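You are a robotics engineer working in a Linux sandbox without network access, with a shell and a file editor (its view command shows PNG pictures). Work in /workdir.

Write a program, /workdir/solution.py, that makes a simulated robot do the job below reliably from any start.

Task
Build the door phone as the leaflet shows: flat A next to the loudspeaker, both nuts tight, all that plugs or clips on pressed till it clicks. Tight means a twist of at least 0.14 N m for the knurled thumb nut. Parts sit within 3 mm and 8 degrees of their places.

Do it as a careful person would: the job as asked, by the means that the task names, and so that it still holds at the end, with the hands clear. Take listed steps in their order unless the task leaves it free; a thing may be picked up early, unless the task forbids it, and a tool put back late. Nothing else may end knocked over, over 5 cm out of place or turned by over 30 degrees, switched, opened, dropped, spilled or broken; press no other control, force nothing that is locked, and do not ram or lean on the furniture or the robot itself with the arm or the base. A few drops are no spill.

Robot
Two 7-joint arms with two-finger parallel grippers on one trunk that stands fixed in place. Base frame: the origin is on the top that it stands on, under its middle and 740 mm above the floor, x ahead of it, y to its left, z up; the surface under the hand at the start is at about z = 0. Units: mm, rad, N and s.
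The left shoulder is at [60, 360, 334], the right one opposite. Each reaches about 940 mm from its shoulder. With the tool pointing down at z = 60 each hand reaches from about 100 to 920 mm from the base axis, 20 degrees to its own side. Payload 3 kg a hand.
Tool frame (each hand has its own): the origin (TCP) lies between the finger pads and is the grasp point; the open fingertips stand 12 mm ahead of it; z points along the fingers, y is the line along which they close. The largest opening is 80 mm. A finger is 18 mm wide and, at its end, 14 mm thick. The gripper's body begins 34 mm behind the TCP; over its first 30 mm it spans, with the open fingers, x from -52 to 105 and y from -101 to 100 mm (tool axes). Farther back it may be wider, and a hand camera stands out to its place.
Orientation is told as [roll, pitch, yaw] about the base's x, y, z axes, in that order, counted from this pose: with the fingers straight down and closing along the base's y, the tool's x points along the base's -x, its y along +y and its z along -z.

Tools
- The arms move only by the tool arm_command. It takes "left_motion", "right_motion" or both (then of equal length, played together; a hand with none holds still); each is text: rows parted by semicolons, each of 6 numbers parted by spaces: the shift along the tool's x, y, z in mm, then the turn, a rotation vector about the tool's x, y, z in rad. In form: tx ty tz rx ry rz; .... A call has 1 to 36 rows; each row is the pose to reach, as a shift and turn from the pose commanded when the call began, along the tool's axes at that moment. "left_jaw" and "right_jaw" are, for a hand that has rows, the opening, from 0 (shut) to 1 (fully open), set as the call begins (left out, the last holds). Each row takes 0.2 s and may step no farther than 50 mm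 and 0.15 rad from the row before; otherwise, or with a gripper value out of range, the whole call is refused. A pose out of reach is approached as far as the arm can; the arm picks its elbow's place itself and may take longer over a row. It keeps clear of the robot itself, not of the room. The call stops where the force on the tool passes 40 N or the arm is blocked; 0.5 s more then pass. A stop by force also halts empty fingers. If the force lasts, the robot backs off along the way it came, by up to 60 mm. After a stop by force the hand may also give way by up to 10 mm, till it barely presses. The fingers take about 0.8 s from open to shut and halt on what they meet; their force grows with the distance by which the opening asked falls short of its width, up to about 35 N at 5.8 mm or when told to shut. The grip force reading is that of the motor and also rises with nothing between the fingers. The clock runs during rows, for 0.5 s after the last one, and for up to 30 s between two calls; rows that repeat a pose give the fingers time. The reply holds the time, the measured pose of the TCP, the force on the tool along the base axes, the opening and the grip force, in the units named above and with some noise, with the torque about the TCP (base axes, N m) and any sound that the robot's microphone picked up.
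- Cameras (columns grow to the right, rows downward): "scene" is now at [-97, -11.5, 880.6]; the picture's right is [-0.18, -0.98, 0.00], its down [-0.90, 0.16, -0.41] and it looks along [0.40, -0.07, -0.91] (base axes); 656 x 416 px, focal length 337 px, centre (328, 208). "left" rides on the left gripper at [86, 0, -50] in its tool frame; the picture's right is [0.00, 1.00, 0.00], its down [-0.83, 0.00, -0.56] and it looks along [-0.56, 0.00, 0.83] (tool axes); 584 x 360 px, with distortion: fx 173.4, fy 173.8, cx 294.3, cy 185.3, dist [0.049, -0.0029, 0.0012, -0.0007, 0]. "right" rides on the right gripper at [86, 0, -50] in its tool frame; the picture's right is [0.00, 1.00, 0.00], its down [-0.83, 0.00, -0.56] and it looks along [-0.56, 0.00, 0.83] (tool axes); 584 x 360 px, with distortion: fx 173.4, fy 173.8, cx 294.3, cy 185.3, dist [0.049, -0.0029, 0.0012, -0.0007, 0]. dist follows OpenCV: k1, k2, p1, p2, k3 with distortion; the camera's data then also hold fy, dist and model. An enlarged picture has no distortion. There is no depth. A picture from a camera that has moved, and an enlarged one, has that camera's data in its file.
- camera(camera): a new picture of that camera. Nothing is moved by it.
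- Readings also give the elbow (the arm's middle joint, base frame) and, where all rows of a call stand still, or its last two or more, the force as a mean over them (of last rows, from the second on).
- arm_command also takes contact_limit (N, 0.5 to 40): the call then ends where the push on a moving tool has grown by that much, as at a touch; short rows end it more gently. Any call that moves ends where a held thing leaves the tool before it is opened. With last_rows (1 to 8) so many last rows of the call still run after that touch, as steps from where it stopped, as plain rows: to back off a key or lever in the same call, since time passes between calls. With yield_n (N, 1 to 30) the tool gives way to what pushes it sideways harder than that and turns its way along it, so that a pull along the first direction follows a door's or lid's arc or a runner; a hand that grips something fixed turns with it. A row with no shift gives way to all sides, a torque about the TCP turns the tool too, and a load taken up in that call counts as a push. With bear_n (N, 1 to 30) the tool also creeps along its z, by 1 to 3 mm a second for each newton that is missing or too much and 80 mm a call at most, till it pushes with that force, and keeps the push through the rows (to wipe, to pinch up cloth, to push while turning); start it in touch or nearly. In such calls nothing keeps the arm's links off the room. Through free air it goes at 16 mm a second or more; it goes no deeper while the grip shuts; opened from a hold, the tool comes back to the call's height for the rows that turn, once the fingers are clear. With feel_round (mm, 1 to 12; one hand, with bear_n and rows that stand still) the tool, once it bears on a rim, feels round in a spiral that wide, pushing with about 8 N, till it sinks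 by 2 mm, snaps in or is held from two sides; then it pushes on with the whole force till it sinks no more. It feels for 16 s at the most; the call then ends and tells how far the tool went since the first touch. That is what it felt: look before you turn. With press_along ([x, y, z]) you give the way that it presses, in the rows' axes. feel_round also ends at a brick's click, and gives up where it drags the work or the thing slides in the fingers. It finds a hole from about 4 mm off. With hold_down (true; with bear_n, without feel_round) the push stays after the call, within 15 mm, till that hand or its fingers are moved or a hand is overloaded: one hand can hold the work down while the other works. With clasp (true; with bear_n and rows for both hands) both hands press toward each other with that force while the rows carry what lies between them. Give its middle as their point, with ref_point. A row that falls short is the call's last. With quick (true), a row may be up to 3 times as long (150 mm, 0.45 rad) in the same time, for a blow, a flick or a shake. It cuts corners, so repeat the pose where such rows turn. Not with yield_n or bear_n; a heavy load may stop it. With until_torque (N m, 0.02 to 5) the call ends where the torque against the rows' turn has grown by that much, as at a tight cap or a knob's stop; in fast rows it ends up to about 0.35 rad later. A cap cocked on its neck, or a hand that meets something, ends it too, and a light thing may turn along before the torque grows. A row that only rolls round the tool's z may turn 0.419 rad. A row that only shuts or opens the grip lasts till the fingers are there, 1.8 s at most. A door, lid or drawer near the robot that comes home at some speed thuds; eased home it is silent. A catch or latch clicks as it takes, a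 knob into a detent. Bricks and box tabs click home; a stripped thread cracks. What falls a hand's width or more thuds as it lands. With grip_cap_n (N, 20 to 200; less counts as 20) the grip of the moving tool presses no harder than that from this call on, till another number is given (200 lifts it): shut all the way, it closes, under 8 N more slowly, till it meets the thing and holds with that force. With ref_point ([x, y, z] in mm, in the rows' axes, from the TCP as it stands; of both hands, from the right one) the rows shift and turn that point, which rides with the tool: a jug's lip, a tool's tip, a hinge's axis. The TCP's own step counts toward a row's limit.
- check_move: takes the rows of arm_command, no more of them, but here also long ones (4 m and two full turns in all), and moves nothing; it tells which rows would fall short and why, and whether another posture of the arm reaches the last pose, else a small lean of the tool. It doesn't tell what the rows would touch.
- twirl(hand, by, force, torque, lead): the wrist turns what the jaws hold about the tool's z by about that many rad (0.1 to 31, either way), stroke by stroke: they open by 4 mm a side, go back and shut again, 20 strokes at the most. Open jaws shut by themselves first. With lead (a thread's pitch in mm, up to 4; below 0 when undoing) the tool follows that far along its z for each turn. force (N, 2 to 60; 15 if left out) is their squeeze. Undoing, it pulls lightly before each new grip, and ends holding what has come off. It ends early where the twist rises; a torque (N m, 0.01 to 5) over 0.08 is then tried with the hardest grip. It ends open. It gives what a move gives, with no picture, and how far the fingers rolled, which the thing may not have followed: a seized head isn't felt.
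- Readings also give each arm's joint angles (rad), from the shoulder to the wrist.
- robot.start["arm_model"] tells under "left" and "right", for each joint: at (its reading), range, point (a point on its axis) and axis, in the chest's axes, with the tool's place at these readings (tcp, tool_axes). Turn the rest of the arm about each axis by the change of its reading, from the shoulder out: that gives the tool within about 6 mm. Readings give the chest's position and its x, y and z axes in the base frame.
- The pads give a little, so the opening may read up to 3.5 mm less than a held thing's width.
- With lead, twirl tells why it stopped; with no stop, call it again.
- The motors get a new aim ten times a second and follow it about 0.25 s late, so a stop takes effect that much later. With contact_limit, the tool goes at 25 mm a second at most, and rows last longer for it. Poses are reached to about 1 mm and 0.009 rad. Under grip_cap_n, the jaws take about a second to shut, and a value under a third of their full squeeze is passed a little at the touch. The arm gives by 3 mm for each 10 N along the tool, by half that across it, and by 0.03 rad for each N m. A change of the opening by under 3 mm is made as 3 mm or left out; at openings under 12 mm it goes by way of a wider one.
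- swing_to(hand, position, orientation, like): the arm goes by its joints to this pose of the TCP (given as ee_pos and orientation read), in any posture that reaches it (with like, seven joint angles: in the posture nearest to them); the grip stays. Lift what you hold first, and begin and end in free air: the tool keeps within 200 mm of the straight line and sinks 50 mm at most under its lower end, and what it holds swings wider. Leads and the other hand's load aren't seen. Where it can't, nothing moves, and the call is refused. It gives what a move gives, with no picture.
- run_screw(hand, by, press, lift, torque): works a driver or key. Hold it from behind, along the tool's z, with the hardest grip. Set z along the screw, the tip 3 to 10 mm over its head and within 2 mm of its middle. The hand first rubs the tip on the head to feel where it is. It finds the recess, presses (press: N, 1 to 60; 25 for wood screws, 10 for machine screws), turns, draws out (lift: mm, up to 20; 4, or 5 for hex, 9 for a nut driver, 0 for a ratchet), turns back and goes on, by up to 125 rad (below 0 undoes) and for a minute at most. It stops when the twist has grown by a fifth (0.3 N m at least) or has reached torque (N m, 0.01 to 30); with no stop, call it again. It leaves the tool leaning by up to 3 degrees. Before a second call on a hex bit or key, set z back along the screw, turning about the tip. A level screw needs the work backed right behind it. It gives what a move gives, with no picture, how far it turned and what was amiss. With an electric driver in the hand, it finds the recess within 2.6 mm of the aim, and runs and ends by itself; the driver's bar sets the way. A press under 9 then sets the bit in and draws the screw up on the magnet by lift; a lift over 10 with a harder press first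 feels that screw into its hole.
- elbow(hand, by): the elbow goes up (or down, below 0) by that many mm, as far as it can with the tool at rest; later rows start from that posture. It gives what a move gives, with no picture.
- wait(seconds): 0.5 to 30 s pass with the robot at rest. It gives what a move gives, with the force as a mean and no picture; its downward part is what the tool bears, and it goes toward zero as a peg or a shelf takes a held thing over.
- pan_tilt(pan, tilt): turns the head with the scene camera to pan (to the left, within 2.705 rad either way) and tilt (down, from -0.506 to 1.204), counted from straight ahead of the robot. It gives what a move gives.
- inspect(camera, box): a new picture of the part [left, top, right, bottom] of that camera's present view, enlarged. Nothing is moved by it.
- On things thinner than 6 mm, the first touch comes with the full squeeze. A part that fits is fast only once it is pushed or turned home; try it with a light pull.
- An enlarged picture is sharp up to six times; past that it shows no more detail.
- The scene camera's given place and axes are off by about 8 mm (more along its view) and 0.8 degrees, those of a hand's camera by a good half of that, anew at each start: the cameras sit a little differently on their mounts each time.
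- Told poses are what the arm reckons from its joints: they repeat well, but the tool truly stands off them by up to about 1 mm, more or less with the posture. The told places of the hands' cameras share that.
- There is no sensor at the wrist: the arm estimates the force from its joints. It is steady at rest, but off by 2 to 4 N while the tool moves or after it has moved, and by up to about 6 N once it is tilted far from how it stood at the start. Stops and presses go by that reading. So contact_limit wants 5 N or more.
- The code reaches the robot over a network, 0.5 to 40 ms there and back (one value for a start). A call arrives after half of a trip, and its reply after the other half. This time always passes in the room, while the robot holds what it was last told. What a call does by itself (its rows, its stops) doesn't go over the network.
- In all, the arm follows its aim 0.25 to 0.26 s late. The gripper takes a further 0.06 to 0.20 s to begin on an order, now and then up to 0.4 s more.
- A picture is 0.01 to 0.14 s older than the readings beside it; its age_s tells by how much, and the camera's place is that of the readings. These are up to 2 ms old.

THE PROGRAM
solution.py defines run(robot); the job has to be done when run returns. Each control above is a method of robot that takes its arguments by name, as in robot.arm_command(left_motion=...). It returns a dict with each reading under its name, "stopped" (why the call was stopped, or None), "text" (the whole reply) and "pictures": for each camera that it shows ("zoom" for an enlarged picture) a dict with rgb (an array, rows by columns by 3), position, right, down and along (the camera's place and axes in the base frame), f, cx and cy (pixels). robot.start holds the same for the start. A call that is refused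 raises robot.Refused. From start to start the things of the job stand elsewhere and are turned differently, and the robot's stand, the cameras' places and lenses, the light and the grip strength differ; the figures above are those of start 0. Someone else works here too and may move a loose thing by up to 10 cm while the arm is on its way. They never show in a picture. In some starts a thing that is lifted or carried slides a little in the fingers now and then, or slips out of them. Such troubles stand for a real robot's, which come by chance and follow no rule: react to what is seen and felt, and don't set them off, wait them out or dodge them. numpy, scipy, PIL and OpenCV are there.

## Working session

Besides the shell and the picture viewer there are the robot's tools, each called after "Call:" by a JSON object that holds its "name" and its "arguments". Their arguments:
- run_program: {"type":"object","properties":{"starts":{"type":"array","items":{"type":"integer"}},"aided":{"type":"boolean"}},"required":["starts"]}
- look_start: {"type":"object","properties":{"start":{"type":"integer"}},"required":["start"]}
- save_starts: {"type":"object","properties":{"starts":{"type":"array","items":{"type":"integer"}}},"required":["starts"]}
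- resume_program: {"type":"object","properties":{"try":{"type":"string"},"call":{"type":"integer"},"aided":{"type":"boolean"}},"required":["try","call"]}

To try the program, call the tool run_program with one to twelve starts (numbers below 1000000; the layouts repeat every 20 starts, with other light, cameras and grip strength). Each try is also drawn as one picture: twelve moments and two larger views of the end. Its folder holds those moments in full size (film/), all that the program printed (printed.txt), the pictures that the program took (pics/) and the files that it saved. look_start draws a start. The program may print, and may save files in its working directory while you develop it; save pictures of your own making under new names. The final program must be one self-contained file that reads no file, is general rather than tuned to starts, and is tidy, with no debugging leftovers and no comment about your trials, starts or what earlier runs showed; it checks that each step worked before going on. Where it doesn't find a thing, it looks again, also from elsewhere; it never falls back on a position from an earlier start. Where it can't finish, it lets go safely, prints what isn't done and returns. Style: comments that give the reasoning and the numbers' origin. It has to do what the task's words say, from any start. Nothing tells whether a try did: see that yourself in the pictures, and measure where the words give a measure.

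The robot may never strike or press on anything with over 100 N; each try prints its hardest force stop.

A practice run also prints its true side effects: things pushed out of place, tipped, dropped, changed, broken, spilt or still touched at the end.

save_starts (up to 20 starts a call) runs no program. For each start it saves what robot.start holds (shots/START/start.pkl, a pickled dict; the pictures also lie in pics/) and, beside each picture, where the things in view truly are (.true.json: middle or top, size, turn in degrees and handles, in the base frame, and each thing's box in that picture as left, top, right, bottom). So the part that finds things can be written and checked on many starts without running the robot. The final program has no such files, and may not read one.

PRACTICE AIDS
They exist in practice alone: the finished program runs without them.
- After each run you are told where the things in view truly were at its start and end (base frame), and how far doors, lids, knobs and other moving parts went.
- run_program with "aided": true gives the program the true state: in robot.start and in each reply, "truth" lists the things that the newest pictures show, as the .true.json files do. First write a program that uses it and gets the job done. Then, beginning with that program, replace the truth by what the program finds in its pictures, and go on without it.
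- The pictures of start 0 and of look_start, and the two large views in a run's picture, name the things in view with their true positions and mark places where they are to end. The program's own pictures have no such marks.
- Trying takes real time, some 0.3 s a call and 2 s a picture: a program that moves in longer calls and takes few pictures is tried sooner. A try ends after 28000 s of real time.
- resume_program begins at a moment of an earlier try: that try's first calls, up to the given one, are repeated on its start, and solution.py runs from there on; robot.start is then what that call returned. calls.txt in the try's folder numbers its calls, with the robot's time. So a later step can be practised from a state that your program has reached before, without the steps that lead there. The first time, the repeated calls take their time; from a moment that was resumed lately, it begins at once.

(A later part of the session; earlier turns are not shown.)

```bash
cd /workdir && cat src/c_shapes.py src/d_parts.py
```

```text
# ---------------------------------------------------------------------------
# What the things look like. All sizes were measured in enlarged pictures.
# A part's frame has its origin under its foot and is turned as the chassis is
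# when the part sits right: x runs from the TOP end down the door phone.
# ---------------------------------------------------------------------------

CAMERA_X, SPEAKER_X, FLATS_X, FOB_X, STUD_X = -90, -48, (-8, 24, 56), 92, 122
PLATE_Y, PUSH_Y = 9, -15.5
BOARD_SIZE, BOARD_TOP = (720, 270), 9.0
DECAL = 0.05  # prints lie this much above their face


def solid(outline, size, low, high, colour, at=(0, 0)):
    return sweep(colour, outline(*size, low, at), colour, outline(*size, high, at), colour)


def socket(outline, outer, inner, floor, top, colour, at, lead=0.0):
    """A wall round a hole, with a bevel that leads into it."""
    mouth = [outline(*np.add(inner, 2 * lead), top, at), colour] if lead else []
    return sweep(outline(*outer, floor, at), colour, outline(*outer, top, at), colour, *mouth,
                 outline(*inner, top - 1.2 * lead, at), colour, outline(*inner, floor, at))


def base_faces():
    return solid(rect, (284, 66), 0, 4, "dark") + solid(rect, (270, 52), 4, 10, "dark")


def socket_faces():
    faces = (socket(rect, (27, 27), (20.7, 20.7), 10, 16, "cream", (CAMERA_X, 0), 1)
             + socket(ring, (43.2,), (37,), 10, 15, "cream", (SPEAKER_X, 0), 1)
             + socket(rect, (25, 33), (18.7, 26.7), 10, 16, "cream", (FOB_X, 0), 1))
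    for x in FLATS_X:
        faces += socket(rect, (16, 28), (11.6, 23.7), 10, 18, "cream", (x, PLATE_Y), 1)
        faces += socket(ring, (14.2,), (8.6,), 10, 18, "cream", (x, PUSH_Y), 1)
    for at in ((-STUD_X, 0), (STUD_X, 0)):
        faces += sweep(ring(9.6, 10, at), "dark", ring(9.6, 31, at), "dark", ring(5, 31, at), "steel",
                       ring(5, 40.5, at), "steel", ring(3, 42, at), "steel")
    return faces


def camera_faces():
    return (solid(rect, (20, 20), 0, 5, "dark") + solid(rect, (30, 30), 5, 17, "green")
            + sweep(ring(13.9, 17), "dark", ring(13.9, 28.3), "dark", ring(12.5, 29), "dark", ring(8, 29.2), "glass")
            + [(rect(18, 4, 17 + DECAL, (0, -12)), "white")])


def speaker_faces():
    return sweep("steel", ring(36, 0), "steel", ring(36, 15), "steel", ring(31, 15), "dark", ring(10, 15), "grey")


def fob_faces():
    # From afar the coil's three turns blur into one band.
    coil = sweep(ring(24.3, 19 + DECAL, (0, 3)), UNKNOWN, ring(13.8, 19 + DECAL, (0, 3)))
    return (solid(rect, (18, 26), 0, 5, "dark") + solid(rect, (28, 40), 5, 19, "blue") + coil
            + [(rect(18, 4, 19 + DECAL, (0, -16)), "white")])


def plate_faces(colour):
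    return solid(rect, (11, 23), 0, 7, colour) + solid(rect, (14, 26), 7, 25, colour)


def push_faces():
    return sweep("dark", ring(6, 0), "dark", ring(8, 1), "dark", ring(8, 7), "chrome", ring(13, 7), "chrome",
                 ring(13, 25), "chrome", ring(11, 26), UNKNOWN)


def cover_faces():
    top = 30 + DECAL
    holes = [ring(6.6, top, (x, 0)) for x in (-STUD_X, STUD_X)] + [ring(16, top, (CAMERA_X, 0))]
    for x in FLATS_X:
        holes += [rect(16, 28, top, (x, PLATE_Y)), ring(15, top, (x, PUSH_Y))]
    return (sweep("steel", rect(276, 58, 0), UNKNOWN, rect(276, 58, 30), "steel")
            + [(rect(28, 42, top, (FOB_X, 0)), "grey")] + [(hole, UNKNOWN) for hole in holes])


def nut_faces():
    return sweep("black", ring(5.5, 0), "dark", ring(20, 0), "dark", ring(20, 14.5), "dark", ring(19.3, 15), "dark")


def bezel_faces():
    return sweep("black", ring(15, 0), "dark", ring(26, 0), "dark", ring(26, 11), "dark", ring(24, 12), "dark",
                 ring(18, 12), "glass")


def hood_faces():
    """Three walls 3 mm thick; the side walls slope down toward the open end and have a lead-in below."""
    half = np.array([[32.5, 32.5, 30], [-5, 32.5, 52], [-32.5, 32.5, 52]])
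    outside = np.vstack([half, half[::-1] * [1, -1, 1]])
    inside = outside - np.c_[[0, 0, -3, -3, 0, 0], np.sign(outside[:, 1]) * 3, np.zeros(6)]
    high = np.vstack([outside, inside[::-1]])
    throat = high * [1, 1, 0] + 6 * EZ
    low = high * [1, 1, 0] + 1.2 * np.outer(np.sign(high[:, 1]) * (np.arange(12) >= 6), EY)
    strips = [[k, k + 1, 10 - k, 11 - k] for k in range(5)]
    # Grooves set the end wall off from the side walls.
    end_wall = np.array([[-32.5 - DECAL, y, z] for y, z in ((29.7, 0), (-29.7, 0), (-29.5, 52), (29.5, 52))])
    return (sweep(low, "dark", throat, "dark", high) + [(high[strip], "dark") for strip in strips]
            + [(low[strip[::-1]], "dark") for strip in strips] + [(end_wall, "dark")])


# The board's nests for the parts, as (outer size, hole, place), and the chassis' cradle; in the chassis' frame.
NESTS = ([((30, 38), (19, 27), (-315, -20)), ((32, 32), (21, 21), (-250, -20))]
         + [((20, 20), (8.5, 8.5), (x, 30)) for x in (190, 245, 300)]
         + [((23, 35), (12, 24), (x, -35)) for x in (190, 245, 300)])
NEST_HEIGHT, CRADLE, BOARD_MIDDLE = 8, (297, 79), (0, 50)


def nest_faces():
    faces = socket(rect, CRADLE, (287, 69), 0, 4, "dark", (0, 0))
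    for outer, hole, at in NESTS:
        faces += socket(rect, outer, hole, 0, NEST_HEIGHT, "dark", at)
    return faces


# The leaflet is a sheet that leans back at 60 degrees; its frame lies on the table, in the sheet's plane.
LEAFLET_SIZE, LEAFLET_SHEET = (420, 300), pose(axes=turn(EX * np.pi / 3))


def leaflet_faces():
    """The sheet, and the boldest patches in its drawing of the finished phone."""
    faces = [(rect(*LEAFLET_SIZE, 0, (0, 155)), "white"), (rect(182, 42, DECAL, (100, 50)), "grey"),
             (rect(18, 27, 2 * DECAL, (160, 50)), "dark"), (ring(16, 2 * DECAL, (42, 50)), "glass")]
    faces += [(rect(10, 18, 2 * DECAL, (x, 55.5)), colour) for x, colour in ((95, "red"), (116, "yellow"), (136, "teal"))]
    return [(place(LEAFLET_SHEET, corners), colour) for corners, colour in faces]


# The strokes of the word FLAT on a name plate, in mm along and across the line of text.
LETTERING = np.array([[-9.9, -2, -9.9, 2], [-9.9, 1.85, -7.3, 1.85], [-9.9, -0.15, -7.4, -0.15],
                      [-6, -2, -6, 2], [-6, -1.85, -3.4, -1.85],
                      [-2.5, -2, -0.85, 2], [-0.85, 2, 0.8, -2], [-1.9, -0.75, 0.2, -0.75],
                      [1.4, 1.85, 4.6, 1.85], [3, -2, 3, 2]])


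# ---------------------------------------------------------------------------
# The parts: their bulk, where they can be gripped, and where they belong
# ---------------------------------------------------------------------------


def block(size, low, high, at=(0, 0)):
    """A box, or with one size a cylinder, as (frame, size, is round)."""
    return pose([*at, (low + high) / 2]), (size[0], size[-1], high - low), len(size) == 1


def placed_blocks(frame, blocks):
    return [(frame @ own, size, is_round) for own, size, is_round in blocks]


@dataclass(eq=False)
class Kind:
    """One kind of part.

    grips: (block, axis) for each pair of faces that the jaws can take.
    rests: the part's directions that point up when it lies still on a level top, the usual one first.
    seats: where its foot ends up, in the chassis' frame.
    entry: how far it goes in from the first possible touch.
    catch: from how far above its seat a light push no longer takes it down.
    symmetry: how often it looks the same in a full turn; 0 if it is round.
    """

    name: str
    shape: Shape
    blocks: list
    grips: list
    rests: list
    seats: list
    entry: float
    catch: float = 0.0
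    symmetry: int = 1
    clicks: bool = False
    paint: str = "dark"


def round_kind(name, faces, diameter, height, seats, entry, rests=(EZ, -EZ), shank=0, **more):
    whole = block((diameter,), 0, height)
    return Kind(name, Shape(faces, 0.7), [whole], [(block((diameter,), shank, height), 1), (whole, 2)],
                rests, seats, entry, symmetry=0, **more)


def plate_kind(letter, colour, x):
    body, whole = block((14, 26), 7, 25), block((14, 26), 0, 25)
    return Kind(f"name plate {letter}", Shape(plate_faces(colour), 0.7), [whole],
                [(body, 1), (body, 0), (block((11, 23), 0, 25), 2)], (EZ, EX, EY, -EZ), [(x, PLATE_Y, 11)], 7,
                symmetry=2, paint=colour)


CAMERA_BODY, LENS, FOB_BODY = block((30, 30), 5, 17), block((14,), 17, 29), block((28, 40), 5, 19)
HOOD_WALLS = [block((3, 65), 0, 52, (-31, 0))] + [
    block((length, 3), 0, height, (length / 2 - 32.5, y)) for y in (-31, 31) for length, height in ((45, 52), (65, 42))]

CAMERA = Kind("camera module", Shape(camera_faces(), 0.7), [block((30, 30), 0, 17), LENS],
              [(CAMERA_BODY, 1), (CAMERA_BODY, 0), (LENS, 1)], (EZ,), [(CAMERA_X, 0, 11)], 5, 3, clicks=True,
              paint="green")
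SPEAKER = round_kind("loudspeaker", speaker_faces(), 36, 15, [(SPEAKER_X, 0, 10)], 5)
FOB = Kind("fob reader", Shape(fob_faces(), 0.7), [block((28, 40), 0, 19)],
           [(FOB_BODY, 1), (FOB_BODY, 0), (block((18, 26), 0, 19), 2)], (EZ, -EZ, EX, -EX), [(FOB_X, 0, 11)], 5,
           2, clicks=True, paint="blue")
PLATES = [plate_kind(*plate) for plate in zip("ABC", ("red", "yellow", "teal"), FLATS_X)]
# The push beside the fob reader goes in first, while the fingers still have room on its other side.
PUSH = round_kind("bell push", push_faces(), 13, 26, [(x, PUSH_Y, 11) for x in FLATS_X[::-1]], 7, rests=(EX, -EZ),
                  shank=7, catch=1.5, clicks=True, paint="chrome")
# The cover is taken at its middle, as the pads can't keep it level from elsewhere.
COVER = Kind("cover", Shape(cover_faces()), [block((276, 58), 0, 30)], [(block((14, 58), 0, 30), 1)], (EZ,),
             [(0, 0, 4)], 20, paint="steel")
NUT = round_kind("thumb nut", nut_faces(), 20, 15, [(x, 0, 34) for x in (-STUD_X, STUD_X)], 8, (EZ, EX, -EZ),
                 catch=5)
BEZEL = round_kind("lens bezel", bezel_faces(), 26, 12, [(CAMERA_X, 0, 34)], 6, catch=3, clicks=True)
# The hood is taken over its centre of mass; pressed nearer its closed end, it tips instead of clicking.
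HOOD = Kind("rain hood", Shape(hood_faces()), HOOD_WALLS,
            [(block((22, 65), 0, 52, (-11, 0)), 1), (block((3, 20), 0, 52, (-31, 0)), 0)], (EZ, EX, EY, -EY),
            [(-109, 0, 4)], 30, 25, clicks=True)

# In the order of the leaflet's steps.
KINDS = [CAMERA, SPEAKER, FOB, *PLATES, PUSH, COVER, NUT, BEZEL, HOOD]
STEPS = [(kind, seat) for kind in KINDS for seat in kind.seats]

FIXTURE = Shape(base_faces() + socket_faces() + nest_faces(), 2)
NEST_SHAPES = {at: Shape(socket(rect, outer, hole, 0, NEST_HEIGHT, "dark", at), 2) for outer, hole, at in NESTS}
LEAFLET = Shape(leaflet_faces(), 2)
CAPTION = Shape([(rect(144, 7, DECAL, (0, -70.5)), "white")], 2)  # the line of print on the board
# Board, nests and chassis in the chassis' frame; then the heap of cloth and the post beyond the board's TOP end.
BENCH = ([block(BOARD_SIZE, -BOARD_TOP, 0, BOARD_MIDDLE), block(CRADLE, 0, 5), block((270, 52), 0, 10),
          block((27, 27), 0, 16, (CAMERA_X, 0)), block((43.4,), 0, 15, (SPEAKER_X, 0)),
          block((25, 33), 0, 16, (FOB_X, 0))]
         + [block(outer, 0, NEST_HEIGHT, at) for outer, _, at in NESTS]
         + [block((16, 46), 0, 18, (x, 0)) for x in FLATS_X]
         + [block((size,), 0, top, (x, 0)) for x in (-STUD_X, STUD_X) for size, top in ((9, 31), (5, 42))]
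         + [block((230,), -BOARD_TOP, 70, (-489, 121)), block((170,), 0, 135, (-489, 121)),
            block((140,), 0, 900, (-710, 210))])
TABLE = block((4000, 4000), -100, 0)
LEAFLET_BLOCKS = placed_blocks(LEAFLET_SHEET, [block(LEAFLET_SIZE, -150, 0, (0, 155))])


@functools.lru_cache(maxsize=2)
def assembly(seated):
    """The chassis with these parts built in.

    The base's edges don't count, as it is dark on dark. Nor do those of the small parts, which have
    play, except when the cover is next: then they hide the sockets, and the cover has to pass over them.
    """
    faces, backing = socket_faces(), base_faces()
    cover_is_next = STEPS[len(seated):][:1] == [(COVER, COVER.seats[0])]
    for kind, seat in seated:
        counted = faces if kind is COVER or cover_is_next else backing
        counted.extend((corners + seat, colour) for corners, colour in kind.shape.faces)
    return Shape(faces, backing=backing)


@dataclass(eq=False)
class Part:
    """A part and where it was last seen; hold is the tool's pose in its frame while a hand has it."""

    kind: Kind
    frame: np.ndarray
    score: float = 0.0
    hand: str = None
    hold: np.ndarray = None
    width: float = 0.0
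    misses: int = 0  # grips that came to nothing

    @property
    def middle(self):
        return place(self.frame, self.kind.shape.middle)


class Scene:
    """Where everything is believed to be."""

    def __init__(self):
        self.chassis = self.leaflet = None
        self.loose = []  # parts that lie about
        self.seated = ()  # (kind, seat) of the parts that are built in
        self.lost_at = None  # where a part was last before it went missing
        self.failed = []  # (hand, tool pose) of the picks that came to nothing
        self.mistaken = []  # parts that weren't there when a hand came for them
        self.standpoints = itertools.cycle(((0, 0), (-70, 60), (60, -60)))  # so that each survey sees it differently

    def lying(self, kind):
        return [part for part in self.loose if part.kind is kind]

    def lose(self, part):
        self.loose = [other for other in self.loose if other is not part]
        self.lost_at = part.middle

    def seat_frame(self, seat):
        return self.chassis @ pose(seat)

    def items(self, without=None):
        """(kind, frame) of all parts that aren't in a hand."""
        return ([(kind, self.seat_frame(seat)) for kind, seat in self.seated]
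                + [(part.kind, part.frame) for part in self.loose if part is not without])

    def blocks(self, without=None):
        blocks = [TABLE]
        if self.chassis is not None:
            blocks += placed_blocks(self.chassis, BENCH)
        if self.leaflet is not None:
            blocks += placed_blocks(self.leaflet, LEAFLET_BLOCKS)
        for kind, frame in self.items(without):
            blocks += placed_blocks(frame, kind.blocks)
        return blocks

    def level(self, points, margin=0.0):
        """Height of the table, or of the board for places within that margin of it."""
        local = place(inverse(self.chassis), points)[..., :2] - BOARD_MIDDLE
        return BOARD_TOP * (np.abs(local) < np.divide(BOARD_SIZE, 2) + margin).all(-1)

    def nests_under(self, point):
        local = place(inverse(self.chassis), point)[:2]
        return [(shape, self.chassis) for at, shape in NEST_SHAPES.items() if np.linalg.norm(local - at) < 8]

    def over_phone(self, point):
        return (np.abs(place(inverse(self.chassis), point)[:2]) < (142, 30)).all()

    def ground(self, point):
        """The place under a point where a thing would lie; on the phone that is the sockets or the cover."""
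        phone = 34 if any(kind is COVER for kind, _ in self.seated) else 15
        return np.r_[point[:2], self.level(point) + phone * self.over_phone(point)]
```

```bash
cd /workdir && cat src/f_rig.py src/g_setup.py
```

```text
# ---------------------------------------------------------------------------
# Moving the robot and taking its pictures
# ---------------------------------------------------------------------------

SWING_HEIGHT = 150.0  # a swing may sink by 50 mm, and the tallest part is 61 mm high
HOVER, STANDOFF = 95.0, 45.0  # from where a hand takes its first and its last look before it grips
STIFFNESS = 3.3  # N for each mm that the arm gives along the tool
FAST, SLOW = 45.0, 3.0  # mm a row; a touch at the slow pace stays far under 100 N
TOUCH = 7.0  # N; the force reading wanders by up to 4 N while the arm moves
PARKED = {hand: pose([360, 400 * side, 600], DOWN) for hand, side in HANDS.items()}


class Trouble(Exception):
    """A step didn't go as planned."""


class Refused(Trouble):
    """The robot turned a call down, and nothing moved."""


class Cramped(Trouble):
    """The fingers have no room beside a part."""


def told_frame(picture):
    axes = np.c_[picture["right"], picture["down"], picture["along"]]
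    return pose(picture["position"], Rotation.from_matrix(axes).as_matrix())


def backed_off(tool, distance):
    return shifted(tool, -distance * tool[:3, 2])


def raised(tool, height):
    """The tool drawn back along its fingers to at least that height."""
    return backed_off(tool, max(height - tool[2, 3], 0) / max(-tool[2, 2], 0.6))


class Rig:
    """The robot, with what it last read and what its hands hold."""

    def __init__(self, robot, scene):
        self.robot, self.scene, self.reading = robot, scene, robot.start
        self.held = None
        self.clicks = 0
        self.lenses = {name: robot.start["pictures"][name] for name in ("scene", *HANDS)}
        self.told_mounts = {hand: inverse(self.tool(hand)) @ told_frame(self.lenses[hand]) for hand in HANDS}
        self.corrections = {hand: np.eye(4) for hand in HANDS}  # of the cameras' mounts, in the tool's frame
        self.gains = {hand: np.ones(3, np.float32) for hand in HANDS}  # of the cameras' red, green and blue

    def call(self, name, **arguments):
        try:
            reply = getattr(self.robot, name)(**arguments)
        except self.robot.Refused as refusal:
            raise Refused(f"the robot refused: {refusal}") from None
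        if "left_ee_pos" in reply:
            self.reading = reply
        # A catch snaps as it takes and pops as it lets go.
        heard = "".join(line for line in reply["text"].splitlines() if line.startswith("heard"))
        self.clicks += heard.count("snap") - heard.count("pop")
        return reply

    def tool(self, hand):
        axes = Rotation.from_euler("xyz", self.reading[hand + "_orientation"]).as_matrix() @ DOWN
        return pose(self.reading[hand + "_ee_pos"], axes)

    def joints(self, hand):
        return np.array(self.reading[hand + "_joint angles"])

    def opening(self, hand):
        return self.reading[hand + "_gripper_width"]

    def force(self, hand):
        return np.array(self.reading[hand + "_wrist_force"])

    def check_hold(self):
        part = self.held
        if part and self.opening(part.hand) < part.width - min(3, part.width / 2):
            self.held, part.frame = None, self.tool(part.hand) @ inverse(part.hold)
            self.scene.lose(part)
            raise Trouble(f"the {part.kind.name} slipped out of the fingers")

    def rows(self, hand, steps, opening=None, **options):
        if opening is not None:
            options[hand + "_jaw"] = float(np.clip(opening / FULL_OPENING, 0, 1))
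        options[hand + "_motion"] = ";".join(" ".join(f"{x:.4f}" for x in step) for step in steps)
        reply = self.call("arm_command", **options)
        self.check_hold()
        return reply

    def grip(self, hand, opening):
        """Set the jaws and wait for them."""
        self.rows(hand, np.zeros((3, 6)), opening)

    def slide(self, hand, target, pace=FAST, **options):
        """Go straight toward a pose; tells whether a force stopped the hand on its way."""
        for _ in range(4):
            way = step_between(self.tool(hand), target)
            count = int(max(np.linalg.norm(way[:3]) / pace, np.linalg.norm(way[3:]) / 0.14)) + 1
            reply = self.rows(hand, [way * (k + 1) / count for k in range(min(count, 36))], **options)
            if reply["stopped"] or count <= 36:
                break
        return bool(reply["stopped"])

    def move(self, hand, target, pace=FAST, **options):
        """Go straight to a pose through free air."""
        for allowed in (0.8, 4):
            if self.slide(hand, target, pace, **options):
                break
            if not differs(self.tool(hand), target, allowed, allowed / 80):
                return
        raise Trouble(f"the {hand} hand didn't get to {target[:3, 3].round()}")

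    def feel(self, hand, target, limit=TOUCH):
        """Go slowly toward a pose; tells whether the hand touched something."""
        return self.slide(hand, target, SLOW, contact_limit=limit)

    def creep(self, hand, shift):
        step = np.r_[shift @ self.tool(hand)[:3, :3], 0, 0, 0]
        return self.rows(hand, [step / 2, step, step, step])

    def press(self, hand, free, force, home):
        """Push down in steps till that force is reached or something clicks; free is the force read before the touch."""
        clicks = self.clicks
        for _ in range(8):
            missing = force - (self.force(hand) - free)[2]
            # Once the hand is well below where it should end, the part is sliding between the pads.
            if missing < 2 or self.clicks > clicks or self.tool(hand)[2, 3] < home[2, 3] - 2:
                return
            if self.creep(hand, -EZ * min(missing / (STIFFNESS + 0.5), 2.5))["stopped"]:
                return

    def ease_off(self, hand, free, direction, clearance=0.0):
        """Take back a push: after a touch the arm's aim lies deeper than the hand, by as much as the arm gives."""
        push = -(self.force(hand) - free) @ direction
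        if push > 3 or clearance:
            self.creep(hand, -direction * (max(push, 0) / STIFFNESS + clearance))

    def posture(self, hand, tool, room, near=None, other=None):
        """(cost, joints) for a pose, with the other arm parked unless its joints are given."""
        other_arm = parked_balls(OTHER[hand]) if other is None else obstacle(OTHER[hand], other)
        return best_posture(hand, tool, room, other_arm, near)

    def load_balls(self, hand):
        """The fingers and what they hold, in the tool's frame."""
        balls = beads([0, -55, 0], [0, 55, 0], 5, 14)
        if self.held and self.held.hand == hand:
            balls = np.vstack([balls, as_balls(place(inverse(self.held.hold), self.held.kind.shape.points[::20]))])
        return balls

    def swing(self, hand, joints):
        """Go to a posture by the joints; tells whether the controller agreed to it."""
        tool = arm_balls(hand, joints)[3][0]
        angles = Rotation.from_matrix(tool[:3, :3] @ DOWN).as_euler("xyz")
        try:
            reply = self.call("swing_to", hand=hand, position=tool[:3, 3].tolist(), orientation=angles.tolist(),
                              like=joints.tolist())
        except Refused:
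            return False
        self.check_hold()
        if reply["stopped"]:
            raise Trouble(f"the {hand} arm was stopped in a swing")
        return True

    def go_by_joints(self, hand, joints):
        """Swings keep a wider margin from the robot than rows do, so rows take over where a swing is refused."""
        start = self.joints(hand)
        for hop in np.linspace(start, joints, int(np.abs(joints - start).max() / 0.6) + 2)[1:]:
            if self.swing(hand, joints):
                return
            if not self.swing(hand, hop):
                self.move(hand, arm_balls(hand, hop)[3][0])

    def travel(self, hand, target, other=None):
        """Up, over by a swing of the joints, and down to a pose in free air."""
        if other is None:
            self.park(OTHER[hand])
        self.swing_over(hand, target, other)

    def swing_over(self, hand, target, other):
        # Parts that weren't seen yet may stand anywhere on the table.
        room, above = Blocks(self.scene.blocks() + [block((4000, 4000), 0, 40)]), raised(target, SWING_HEIGHT)
        if self.tool(hand)[2, 3] < SWING_HEIGHT - 5:
            self.slide(hand, raised(self.tool(hand), SWING_HEIGHT))
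        load, other_arm = self.load_balls(hand), obstacle(OTHER[hand], self.joints(OTHER[hand]))
        ends = [self.posture(hand, above, room, near, other)[1] for near in (None, self.joints(hand))]

        def is_clear(start, end):
            balls, tools, own = body_gaps(hand, np.linspace(start, end, 14))
            balls = np.concatenate([balls, placed_balls(tools, load)], 1)
            gaps = np.min([room.gap(balls), own + 25, ball_gap(balls, other_arm) + 10], 0)
            return gaps.min() > min(30, gaps[0] - 3, gaps[-1] - 3)

        routes = (route_between(hand, self.joints(hand), end, is_clear, depth)
                  for depth in range(3) for end in ends if end is not None)
        route = next(filter(None, routes), None)
        if route is None:
            raise Trouble(f"the {hand} arm finds no way to {target[:3, 3].round()}")
        for joints in route:
            self.go_by_joints(hand, joints)
        if differs(self.tool(hand), target, 8, 0.04):
            self.move(hand, target)

    def park(self, hand):
        if np.linalg.norm(self.tool(hand)[:3, 3] - PARKED[hand][:3, 3]) > 10:
            self.swing_over(hand, PARKED[hand], self.joints(OTHER[hand]))

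    def camera_mount(self, hand):
        return self.corrections[hand] @ self.told_mounts[hand]

    def view(self, camera, point, half):
        """An enlarged picture that reaches so many mm above and below that point."""
        lens = self.lenses[camera]
        whole = View(lens, self.tool(camera) @ self.camera_mount(camera) if camera in HANDS else told_frame(lens))
        # Enlarging past six times shows no more.
        zoom = np.clip(whole.size[1] / (2 * half * whole.scale(point)), 1, 6)
        size = whole.size / zoom
        corner = np.clip(whole.project(point) - size / 2, 0, whole.size - size)
        box = np.round(np.r_[corner, corner + size]).astype(int).tolist()
        picture = self.call("inspect", camera=camera, box=box)["pictures"]["zoom"]
        if camera not in HANDS:
            return View(picture, told_frame(picture))
        tool = self.tool(camera)
        view = View(picture, tool @ self.corrections[camera] @ inverse(tool) @ told_frame(picture))
        view.rgb *= self.gains[camera]
        view.screens = [(finger_shape(self.opening(hand)), self.tool(hand)) for hand in HANDS
                        if np.linalg.norm(self.tool(hand)[:3, 3] - tool[:3, 3]) < 150]
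        return view


@functools.lru_cache(maxsize=None)
def parked_balls(hand):
    joints = best_posture(hand, PARKED[hand], Blocks([TABLE]), TRUNK[:1])[1]
    return obstacle(hand, joints)


# ---------------------------------------------------------------------------
# Finding the chassis and calibrating the hands' cameras on it
# ---------------------------------------------------------------------------


def yawed(frame, angle):
    return pose(frame[:3, 3], turn(EZ * angle) @ frame[:3, :3])


def levelled(chassis):
    return pose([*chassis[:2, 3], BOARD_TOP], frame_along(EZ, chassis[:3, 1] * [1, 1, 0]))


def track(shape, frame, view, reach, height=0.5):
    """Find a level thing again within so many mm to the side and in height."""
    cell = max(0.65, reach / 45)
    lifts = np.arange(-(height // 2.5), height // 2.5 + 1) * 2.5
    turns = np.arange(-(reach // (4 * cell)), reach // (4 * cell) + 1) * 0.011 * cell
    frames = [shifted(yawed(frame, angle), lift * EZ) for angle in turns for lift in lifts]
    slack = leeway(frame, np.eye(3), [3, 3, height], [0.003 * height, 0.003 * height, 0.02])
    starts = [frame] + [start for _, start in best_placings(shape, view, frames, grid_shifts(reach, 1.25 * cell), 3, cell)]
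    return max((fit_edges(shape, start, view, slack) for start in starts), key=lambda fit: fit.found)


def spot(shape, view, guess, reach):
    """The best (score, frame) for a big level thing within reach (x, y) of a guess and turned by up to 17 degrees."""
    found = []
    for x, y in itertools.product(*(np.arange(-extent, extent + 1, 70) for extent in reach)):
        frames = [shifted(yawed(guess, angle), [x, y, 0]) for angle in np.arange(-0.3, 0.31, 0.03)]
        found += best_placings(shape, view, frames, grid_shifts(36, 2), 1, cell=1.0)
    return max(found, key=lambda item: item[0])


def find_bench(rig):
    """The chassis and the leaflet behind it as the scene camera sees them, good to about 15 mm."""
    scene, ahead = rig.scene, pose([340, 0, BOARD_TOP], turn(-EZ * np.pi / 2))
    for pan in (None, 0.0, 0.4, -0.4):
        if pan is not None:
            rig.call("pan_tilt", pan=pan, tilt=1.1)
            rig.lenses["scene"] = rig.call("camera", camera="scene")["pictures"]["scene"]
        score, chassis = spot(FIXTURE, rig.view("scene", ahead[:3, 3] + 40 * EX, 300), ahead, (140, 210))
        if score > 0.4:
            scene.chassis, behind = chassis, chassis @ pose([0, BOARD_MIDDLE[1] + BOARD_SIZE[1] / 2, -BOARD_TOP])
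            view = rig.view("scene", place(behind, [0, 50, 90]), 230)
            score, scene.leaflet = spot(LEAFLET, view, behind, (0, 140))
            if score > 0.3:
                return
    raise Trouble("the chassis or the leaflet isn't in sight")


def aimed(rig, hand, point, distance, axes, angle):
    """The tool's pose that puts the point so far from its camera, at that angle to the fingers."""
    sight = np.array([-np.sin(angle), 0, np.cos(angle)])
    return pose(point - axes @ (rig.camera_mount(hand)[:3, 3] + distance * sight), axes)


def solve_mounts(rig, sightings):
    """Camera mounts and the chassis' place that best explain all sightings."""
    first = levelled(rig.scene.chassis)

    def unpacked(x):
        mounts = {hand: nudged(rig.told_mounts[hand], step) @ inverse(rig.told_mounts[hand])
                  for hand, step in zip(HANDS, (x[:6], x[6:12]))}
        return mounts, nudged(first, x[12:])

    # A mount is off by about 4 mm and 0.5 degrees; the chassis lies level on the board.
    spread = np.r_[np.tile([4, 4, 4, 0.008, 0.008, 0.008], 2), 30, 30, 0.3, 0.001, 0.001, 0.1]

    def misfit(x):
        corrections, chassis = unpacked(x)
        return np.concatenate([x / spread] + [weight @ step_between(seen, inverse(tool @ corrections[hand]) @ chassis)
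                                              for hand, tool, seen, weight in sightings])

    solution = least_squares(misfit, np.zeros(18), x_scale=spread, loss="soft_l1", f_scale=2)
    rig.corrections, rig.scene.chassis = unpacked(solution.x)


def calibrate(rig, hand, sightings):
    """Look at both ends of the chassis, from far and near and from three sides."""
    scene, good = rig.scene, 0
    room = Blocks(scene.blocks())
    # (distance, angle of sight, turn of the hand, end of the chassis)
    looks = ((300, 0.45, 0, 0), (190, 0.6, 1, 1), (190, 0.6, 0, -1), (280, 0.45, -1, 1), (190, 0.6, -1, -1))
    for distance, angle, side, end in looks:
        options = []
        for along, lean, extra in itertools.product((70, 30, -20), (0, 0.25), (0, 0.35, -0.35)):
            point = place(scene.chassis, [along * end, 0, 16])
            yaw = side * HANDS[hand] * np.pi / 2 + extra
            tool = aimed(rig, hand, point, distance, turn(EZ * yaw) @ turn(EY * lean) @ DOWN, angle)
            cost = rig.posture(hand, tool, room)[0] + (70 - along) / 50 + lean + abs(extra)
            options.append((cost, point, tool))
        cost, point, tool = min(options, key=lambda option: option[0])
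        if cost == np.inf:
            continue
        try:
            rig.travel(hand, tool)
        except Trouble:
            continue
        view = rig.view(hand, point, 0.3 * distance)
        fit = track(assembly(scene.seated), scene.chassis, view, *((24, 5) if good else (60, 8)))
        if fit.found > 0.55:
            # The arm itself stands off its told pose by about 0.4 mm and 0.002 rad.
            doubt = np.linalg.inv(fit.information + 1e-3 * np.eye(6)) + np.diag([0.4] * 3 + [0.002] * 3) ** 2
            tool = rig.tool(hand)
            sightings.append((hand, tool, inverse(tool @ rig.corrections[hand]) @ fit.frame,
                              np.linalg.cholesky(np.linalg.inv(doubt)).T))
            solve_mounts(rig, sightings)
            good += 1
    if good < 3:
        raise Trouble(f"the {hand} camera couldn't be calibrated on the chassis")


def balance(view, chassis):
    """Each camera has its own exposure and cast: bring the board to its usual green, and return the gains for that."""
    shifts = grid_shifts(BOARD_SIZE[0] / 2, 10)
    pixels = view.project(place(chassis, shifts[np.abs(shifts[:, 1]) < BOARD_SIZE[1] / 2] + [*BOARD_MIDDLE, 0]))
    gains = np.float32(BOARD_GREEN) / np.median(view.sample(pixels[None, view.inside(pixels)])[0], 0)
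    view.rgb = np.float32(view.rgb * gains)
    return gains


def survey_view(rig, hand, offset):
    """One picture from above of this hand's half of the board, the table round it and the whole chassis."""
    middle = place(rig.scene.chassis, [-190 * HANDS[hand], 40, -BOARD_TOP]) + [*offset, 0]
    axes = turn(EY * 0.35) @ DOWN
    rig.travel(hand, pose(middle + [0, 45 * HANDS[hand], 400] - axes @ rig.camera_mount(hand)[:3, 3], axes))
    tiles = [rig.view(hand, middle + [dx, dy, 0], 122) for dx in (-115, 105) for dy in (-235, 0, 235)]
    view = mosaic(tiles, middle, (235, 390))
    rig.gains[hand] = rig.gains[hand] * balance(view, rig.scene.chassis)
    return view


def measure_leaflet(rig, hand):
    """Parts may lie close to the leaflet, so its place is taken again, from where this hand made its survey."""
    view = rig.view(hand, place(rig.scene.leaflet, [0, 70, 130]), 260)
    fit = track(LEAFLET, rig.scene.leaflet, view, 30)
    if fit.found > 0.5:
        rig.scene.leaflet = fit.frame
```

```bash
cd /workdir && cat src/h_find.py src/j_look.py
```

```text
# ---------------------------------------------------------------------------
# Finding the parts
# ---------------------------------------------------------------------------

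# Scores of a match. From near, a part gets 0.45 and more; from afar, a faint one 0.37; chance gives up to 0.4.
CERTAIN, LIKELY, FAINT, POSSIBLE = 0.6, 0.42, 0.36, 0.3


def grounded(kind, axes):
    """The frame of a part with these axes that stands on z = 0 with its middle over the origin."""
    return pose(np.r_[-axes[:2] @ kind.shape.middle, -(kind.shape.corners @ axes[2]).min()], axes)


@functools.lru_cache(maxsize=None)
def attitudes(kind, leaning):
    """The ways in which a part can lie on a level top, or lean on something."""
    ups = np.array(kind.rests)
    if leaning and kind.symmetry == 0:
        ups = about(1, np.linspace(0, np.pi, 13)) @ EZ
    elif leaning:
        ups = spread_directions(130)
        ups = ups[(ups[:, 1] >= 0) | (kind.symmetry == 1)]
        # The cover is too broad to end up on edge.
        ups = ups[(ups[:, 2] > 0.93) | (kind is not COVER)]
    # Steps in yaw move the part's rim by about 5 mm.
    turns = 24 if leaning and kind is not COVER else max(36, int(kind.shape.radius * 1.2))
    frames = []
    for up in ups:
        count = turns if abs(up[2]) < 0.99 else turns // kind.symmetry if kind.symmetry else 1
        frames += [grounded(kind, turn(EZ * 2 * np.pi * k / turns) @ shortest_turn(up, EZ)) for k in range(count)]
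    return np.array(frames)


def turned_about(frame, point, vector):
    return pose(point + turn(vector) @ (frame[:3, 3] - point), turn(vector) @ frame[:3, :3])


def sharpened(shape, view, frame):
    """A coarse guess, improved by trying the attitudes and places round it."""
    for angle in (0.14, 0.07):
        vectors = np.array(list(itertools.product((0, -1, 1), repeat=3))) * min(angle, 3 / shape.radius)
        frames = [turned_about(frame, place(frame, shape.middle), vector) for vector in vectors]
        frame = best_placings(shape, view, frames, grid_shifts(2.1, 0.7), 1)[0][1]
    return frame


def stem_contrast(frame, view):
    """How much brighter a bell push's body is than its stem, as a logarithm; a low figure if the stem is hidden."""
    marks, _, paints = stencil(PUSH.shape, ((view.eye - frame[:3, 3]) @ frame[:3, :3] @ SIGHT_LINES.T).argmax())
    levels = view.sample(view.project(place(frame, marks[None, EDGE_MARKS:EDGE_MARKS + FACE_MARKS])))[0].mean(-1) + 30
    stem = paints[:FACE_MARKS] == PAINT_MAP["dark"]
    return np.log(np.percentile(levels[~stem], 85) / np.median(levels[stem])) if 0 < stem.mean() < 1 else 0.2


def judged(scene, kind, frame, view, slack):
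    """The part fitted to the picture from that first guess, scored by its edges and its paints."""
    fit = fit_edges(kind.shape, frame, view, slack, (2.0, 1.2, 0.7), scene.nests_under(place(frame, kind.shape.middle)))
    # A stripe has a part's sides but not its ends. A real part has half of its share or more in every direction.
    found = min(fit.found, 0.1 + 1.6 * fit.weakest)
    # A side that shows few edges fits almost anything, so few edges count for less.
    doubt = 3 * kind.shape.radius
    edges = (found * fit.length + 0.3 * doubt) / (fit.length + doubt)
    painted = stencil_scores(kind.shape, view, fit.frame[None], grid_shifts(1, 0.5), 0.65).max()
    # Any grey streak could pass for chrome, but a real push shows a contrast of 0.65 or more to its black stem.
    flatness = np.clip(0.65 - stem_contrast(fit.frame, view), 0, 1) if kind is PUSH else 0
    return Part(kind, fit.frame, 0.65 * edges + 0.35 * painted - 0.3 * flatness)


def lowered(kind, frame, view, level):
    """The frame slid along the line of sight, so that its picture stays the same, till it touches that level."""
    sight = place(frame, kind.shape.middle) - view.eye
    return shifted(frame, sight * (level - place(frame, kind.shape.corners)[:, 2].min()) / sight[2])


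def rests_of(kind):
    """The part's ways of lying, each as (its rank, the direction that is up in it)."""
    rests = list(enumerate(kind.rests))
    return rests + [(number, -rest) for number, rest in rests if kind.symmetry == 2 and not rest[2]]


def nearest_rest(kind, frame):
    rests = rests_of(kind)
    if kind.symmetry == 0:
        rests = [(number, rest if rest[2] else unit(frame[2, :3] * [1, 1, 0])) for number, rest in rests]
    return max(rests, key=lambda rest: rest[1] @ frame[2, :3])


def settled(scene, kind, frame, view):
    """The part fitted freely, or, if that does about as well, as lying flat on the board or the table."""
    free = judged(scene, kind, frame, view, leeway(frame, np.eye(3), [4, 4, 3], [0.15] * 3))
    number, up = nearest_rest(kind, free.frame)
    tilt, options = angle_between(up, free.frame[2, :3]), [free]
    # A free fit always gains a little by chance, and most parts lie in their usual way.
    free.score -= 0.04 if tilt > 0.13 else 0.08
    if tilt < 0.35 and not scene.over_phone(free.middle):
        flat = turned_about(free.frame, free.middle, turn_vector(shortest_turn(free.frame[:3, :3] @ up, EZ)))
        for level in (0, BOARD_TOP):
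            start = lowered(kind, flat, view, level)
            # On the board its middle has to be over it; on the table no part of it may be in the board.
            if (scene.level(place(start, kind.shape.middle), 3) if level
                    else not scene.level(place(start, kind.shape.corners), -5).any()):
                slack = leeway(start, np.eye(3), [3, 3, 0.4], [0.001, 0.001, 0.1])
                options.append(judged(scene, kind, start, view, slack))
    part = max(options, key=lambda option: option.score)
    part.score -= 0.04 * (number > 0)
    return part


def showing(views, point, margin):
    """The views that show the point with so many mm to spare, the nearest first."""
    return sorted((view for view in views if view.inside(view.project(point), margin * view.scale(point))),
                  key=lambda view: np.linalg.norm(view.eye - point))


def paint_area(view, paint, point, radius):
    """Square millimetres of that paint near the point that nothing known explains."""
    maps, shrink = view.cues(point, 0.65)
    scale = view.scale(point) * shrink
    (left, top), reach = (view.project(point) * shrink).astype(int) + MARGIN, int(radius * scale)
    patch = maps[PAINT_MAP[paint], max(top - reach, 0):top + reach, max(left - reach, 0):left + reach]
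    return cv2.erode(np.uint8(patch > 150), np.ones((3, 3))).sum() / scale ** 2


def distrust(mistaken, kind, frame):
    """What to take off the score of a match, if a hand has come there in vain before."""
    middle = place(frame, kind.shape.middle)
    return 0.1 * sum(part.kind is kind and np.linalg.norm(part.middle - middle) < 15 for part in mistaken)


def sightings_of(scene, kind, views, spots, pitch, leaning, mistaken):
    """The likeliest places of that kind of part round these spots, each fitted."""
    radius, guesses = kind.shape.radius, []
    step = 2.5 if leaning or radius > 40 else 1.5
    for spot in spots:
        middle = spot + 12 * EZ
        for view in showing(views, middle, -pitch / 2)[:1]:
            if paint_area(view, kind.paint, middle, pitch / 2 + (0 if leaning else 0.6 * radius)) > 8:
                frames = attitudes(kind, leaning) + pose(spot) - np.eye(4)
                shifts = grid_shifts(pitch / 2 + 1, step)
                guesses += [(score - distrust(mistaken, kind, frame), frame, view)
                            for score, frame in best_placings(kind.shape, view, frames, shifts, 6, step / 2.3)]
    parts, tried = [], []
    for score, frame, view in sorted(guesses, key=lambda guess: -guess[0]):
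        middle = place(frame, kind.shape.middle)
        rivals = [up for other, up in tried if np.linalg.norm(middle - other) < 12]
        # Each place gets a few fits, in attitudes that differ.
        if (score > 0.28 and len(rivals) < 4 and all(up @ frame[:3, 2] < 0.97 for up in rivals)
                and len(tried) < 4 * (len(kind.seats) + 1)):
            tried.append((middle, frame[:3, 2]))
            parts.append(settled(scene, kind, sharpened(kind.shape, view, frame) if leaning else frame, view))
            parts[-1].score -= distrust(mistaken, kind, parts[-1].frame)
    return parts


def overlap(one, other):
    """Do two parts claim the same space?"""
    def inside(part, host):
        points = as_balls(place(part.frame, part.kind.shape.points[::5]))
        return (Blocks(placed_blocks(host.frame, host.kind.blocks)).gaps(points) < 1).mean()
    return max(inside(one, other), inside(other, one)) > 0.15


def search(scene, views, wanted, centre, reach, known, mistaken=(), least=LIKELY, anywhere=False):
    """Look for parts of the wanted kinds, within reach (x, y) of a place, apart from the known ones."""
    pitch = 36
    spots = centre + grid_shifts(max(reach), pitch)
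    spots = [scene.ground(spot) for spot in spots if (np.abs(spot - centre)[:2] <= reach).all()]
    fixed = [(LEAFLET, scene.leaflet)] + [(kind.shape, scene.seat_frame(seat)) for kind, seat in scene.seated]
    found = []
    # The most telling parts come first, so that what they cover can't mislead the search for the rest.
    for kind in (*PLATES, FOB, SPEAKER, CAMERA, COVER, BEZEL, NUT, HOOD, PUSH):
        count, sightings = wanted.count(kind), []
        # A poor match of a part lying flat may be a good one of that part leaning.
        for leaning, enough in ((False, CERTAIN), (True, least)):
            if not count:
                break
            # Nests, sockets and print could pass for the colourless parts; the vivid ones may stand in nests.
            plain = kind.paint in ("dark", "steel", "chrome") and not anywhere
            fixture = [(FIXTURE, scene.chassis), (CAPTION, scene.chassis)] * plain
            for view in views:
                view.explain(fixed + fixture + view.screens + [(p.kind.shape, p.frame) for p in [*known, *found]])
            sightings += sightings_of(scene, kind, views, spots, pitch, leaning, mistaken)
            for part in sorted(sightings, key=lambda part: -part.score):
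                if count and part.score > enough and not any(overlap(part, other) for other in [*known, *found]):
                    found.append(part)
                    count -= 1
    for view in views:
        view.forget_cues()
    return found


# ---------------------------------------------------------------------------
# Close looks: at a part that lies, at a part in the hand, and at the chassis
# ---------------------------------------------------------------------------

PRINT_GRAIN = 0.2  # mm a pixel in the picture of a plate's lettering


@functools.lru_cache(maxsize=None)
def inked_word():
    """The word FLAT where it stands on a plate's top of 22 x 6 mm."""
    ink = np.zeros((round(6 / PRINT_GRAIN), round(22 / PRINT_GRAIN)), np.uint8)
    for stroke in np.round(16 * ((LETTERING.reshape(-1, 2, 2) + [11, 3]) / PRINT_GRAIN - 0.5)).astype(np.int32):
        cv2.polylines(ink, [stroke], False, 255, 2, cv2.LINE_AA, 4)
    return cv2.GaussianBlur(np.float32(ink), (0, 0), 1.3)


def legibility(frame, view):
    """How well a plate's top reads as FLAT in that frame, and with the plate turned end for end."""
    top = place(frame, [0, 0, 25])
    if view.scale(top) * frame[:3, 2] @ unit(view.eye - top) < 1.2:
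        return np.zeros(2)
    along, up = np.meshgrid(*(np.arange(PRINT_GRAIN / 2 - half, half, PRINT_GRAIN) for half in (11.6, 4)))
    patch = view.sample(view.project(place(frame, np.stack([-up, along, 25 + 0 * up], -1))))
    # The print is light on the dark plates and dark on the yellow one.
    level = patch.mean(-1)
    ink = np.abs(level - np.median(level))
    return np.array([cv2.matchTemplate(ink, np.ascontiguousarray(inked_word()[::way, ::way]),
                                       cv2.TM_CCOEFF_NORMED).max() for way in (1, -1)])


def bore_shade(frame, view, end):
    """The brightness in the middle of a nut's end, as a share of that round it."""
    x, y = np.meshgrid(*[np.arange(-7, 7.1, 0.25)] * 2)
    level = view.sample(view.project(place(frame, np.stack([x, y, end + 0 * x], -1)))).mean(-1)
    level, radius = cv2.GaussianBlur(level, (0, 0), 3), np.hypot(x, y)
    return (level[radius < 2.5].min() + 5) / (np.percentile(level[(radius > 4.5) & (radius < 7)], 25) + 5)


def righted(kind, frame, view):
    """The frame, turned end for end if a name plate's lettering or a nut's bore says so."""
    if kind in PLATES:
        straight, turned = legibility(frame, view)
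        if turned > max(straight + 0.08, 0.4):
            return frame @ pose(axes=about(2, np.pi))
    elif kind is NUT:
        facing = frame[:3, 2] @ unit(view.eye - place(frame, kind.shape.middle))
        # Only the foot has a bore. It reads about 0.3, and the plain top 0.85 and more.
        if abs(facing) > 0.35 and (bore_shade(frame, view, 15 * (facing > 0)) < 0.7) == (facing > 0):
            return frame @ pose(15 * EZ, about(0, np.pi))
    return frame


def refitted(scene, part, view):
    """The part fitted anew from where it was last seen."""
    view.explain(view.screens)
    starts = part.frame, sharpened(part.kind.shape, view, part.frame)
    return max((settled(scene, part.kind, start, view) for start in starts), key=lambda fitted: fitted.score)


def fitted_in_phone(scene, kind, frame, view):
    """A part that stands in the phone, fitted by those of its edges that the phone doesn't hide."""
    phone = [(assembly(scene.seated), scene.chassis)] * (kind is not COVER)
    fit = fit_edges(kind.shape, frame, view, leeway(frame, np.eye(3), [1.5] * 3, [0.05] * 3), screens=phone)
    return Part(kind, righted(kind, fit.frame, view), fit.found - 0.1)


def look_at(rig, hand, part, afresh):
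    """Bring a lying part's frame up to date; tells whether it is still about there.

    Afresh, all its attitudes are tried again, and its neighbours are measured too.
    """
    scene, kind = rig.scene, part.kind
    view = rig.view(hand, part.middle, min(kind.shape.radius + (30 if afresh else 15), 130))
    others = [other for other in scene.loose if other is not part]
    options = [refitted(scene, part, view)]
    if afresh or options[0].score < part.score - 0.15:
        options += search(scene, [view], [kind], part.middle, (0, 0), others)
    if scene.over_phone(part.middle):
        options.append(fitted_in_phone(scene, kind, part.frame, view))
    best = max(options, key=lambda option: option.score)
    if best.score < LIKELY:
        return False
    part.frame, part.score = spun_toward(kind, righted(kind, best.frame, view), part.frame[:3, 0]), best.score
    for other in others:
        if afresh and showing([view], other.middle, 5):
            again = refitted(scene, other, view)
            other.frame = again.frame if again.score > 0.55 else other.frame
    return True


def measure_hold(rig, view):
    """Fit the held part to a picture of its own hand's camera. It may have slid or turned between the pads."""
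    part = rig.held
    shape, tool = part.kind.shape, rig.tool(part.hand)
    expected = tool @ inverse(part.hold)
    middle = place(expected, shape.middle)
    sight = unit(np.cross(tool[:3, 1], np.cross(middle - view.eye, tool[:3, 1])))
    frames = [shifted(turned_about(expected, tool[:3, 3], angle * tool[:3, 1]), depth * sight)
              for angle in np.arange(-6, 7) * min(0.08, 3 / shape.radius) for depth in range(-12, 13, 3)]
    # Across the pads it can be off only by what the camera is.
    shifts = [along * np.cross(sight, tool[:3, 1]) + across * tool[:3, 1]
              for along in np.arange(-12, 12.1, 0.5) for across in (0, -0.7, 0.7, -1.4, 1.4)]
    view.explain(view.screens)
    starts = [expected] + [frame for _, frame in best_placings(shape, view, frames, np.array(shifts), 3, 0.4)]
    # The pads centre the part and square it; only in their own plane is it free.
    fits = [fit_edges(shape, start, view, leeway(start, tool[:3, :3], [2, 0.5, 2], [0.015, 0.1, 0.015]))
            for start in starts]
    unturned = leeway(expected, tool[:3, :3], [1, 0.5, 1], [0.01, 0.002, 0.01])
    fits += [fit_edges(shape, expected, view, unturned, reaches) for reaches in ((2.5, 1.2, 0.7), (0.9, 0.7))]

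    def merit(fit):
        """Mostly it hasn't moved, and a small turn or a shift along the sight shows only faintly."""
        step = step_between(expected, fit.frame)
        return fit.found - min(0.015 * np.linalg.norm(step[:3]), 0.05) - min(3 * np.linalg.norm(step[3:]), 0.04)

    fit = max(fits, key=merit)
    if fit.found < 0.4:
        raise Trouble(f"the {part.kind.name} doesn't sit in the fingers as it should")
    part.frame, part.score = righted(part.kind, fit.frame, view), fit.found
    part.hold = inverse(part.frame) @ tool
    view.screens.append((shape, part.frame))


def look_in_hand(rig):
    part = rig.held
    middle = place(rig.tool(part.hand) @ inverse(part.hold), part.kind.shape.middle)
    measure_hold(rig, rig.view(part.hand, middle, part.kind.shape.radius + 12))


def measure_chassis(rig, view):
    """Bring the chassis' frame up to date: its board lies loose, and each posture of an arm errs differently."""
    scene = rig.scene
    view.explain(view.screens)
    # The wider the search, the more millimetres of edge it takes to rule out a chance match.
    for reach, least in ((4, 50), (25, 120), (110, 200)):
        fit = track(assembly(scene.seated), levelled(scene.chassis), view, reach, 1.5)
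        if fit.found > 0.5 and fit.length > least:
            scene.chassis = fit.frame
            return
    raise Trouble("the chassis isn't where it was")


def watch(rig, point, distance):
    """Bring a camera over a place; returns the hand, which is the one that gets there most easily."""
    room, options = Blocks(rig.scene.blocks()), []
    for hand, yaw, angle, (tip, roll) in itertools.product(
            HANDS, np.arange(-2, 3) * np.pi / 4, (0.3, 0.6), ((0, 0), (0.4, 0), (0.4, 0.4), (0.4, -0.4))):
        tool = aimed(rig, hand, point, distance, turn(EY * tip) @ turn(EX * roll) @ turn(EZ * yaw) @ DOWN, angle)
        sight = point - place(tool, rig.camera_mount(hand)[:3, 3])
        far = np.linalg.norm(rig.tool(hand)[:3, 3] - tool[:3, 3]) / 500
        options.append((2 * angle_between(sight, -EZ) + 0.2 * abs(yaw) + far + 9 * (tool[2, 3] < 90), hand, tool))
    cost, best = cheapest(np.array([option[0] for option in options]),
                          lambda k: (rig.posture(*options[k][1:], room)[0], options[k][1:]))
    if cost == np.inf:
        raise Trouble(f"neither camera gets a view of {point.round()}")
    rig.travel(*best)
    return best[0]
```

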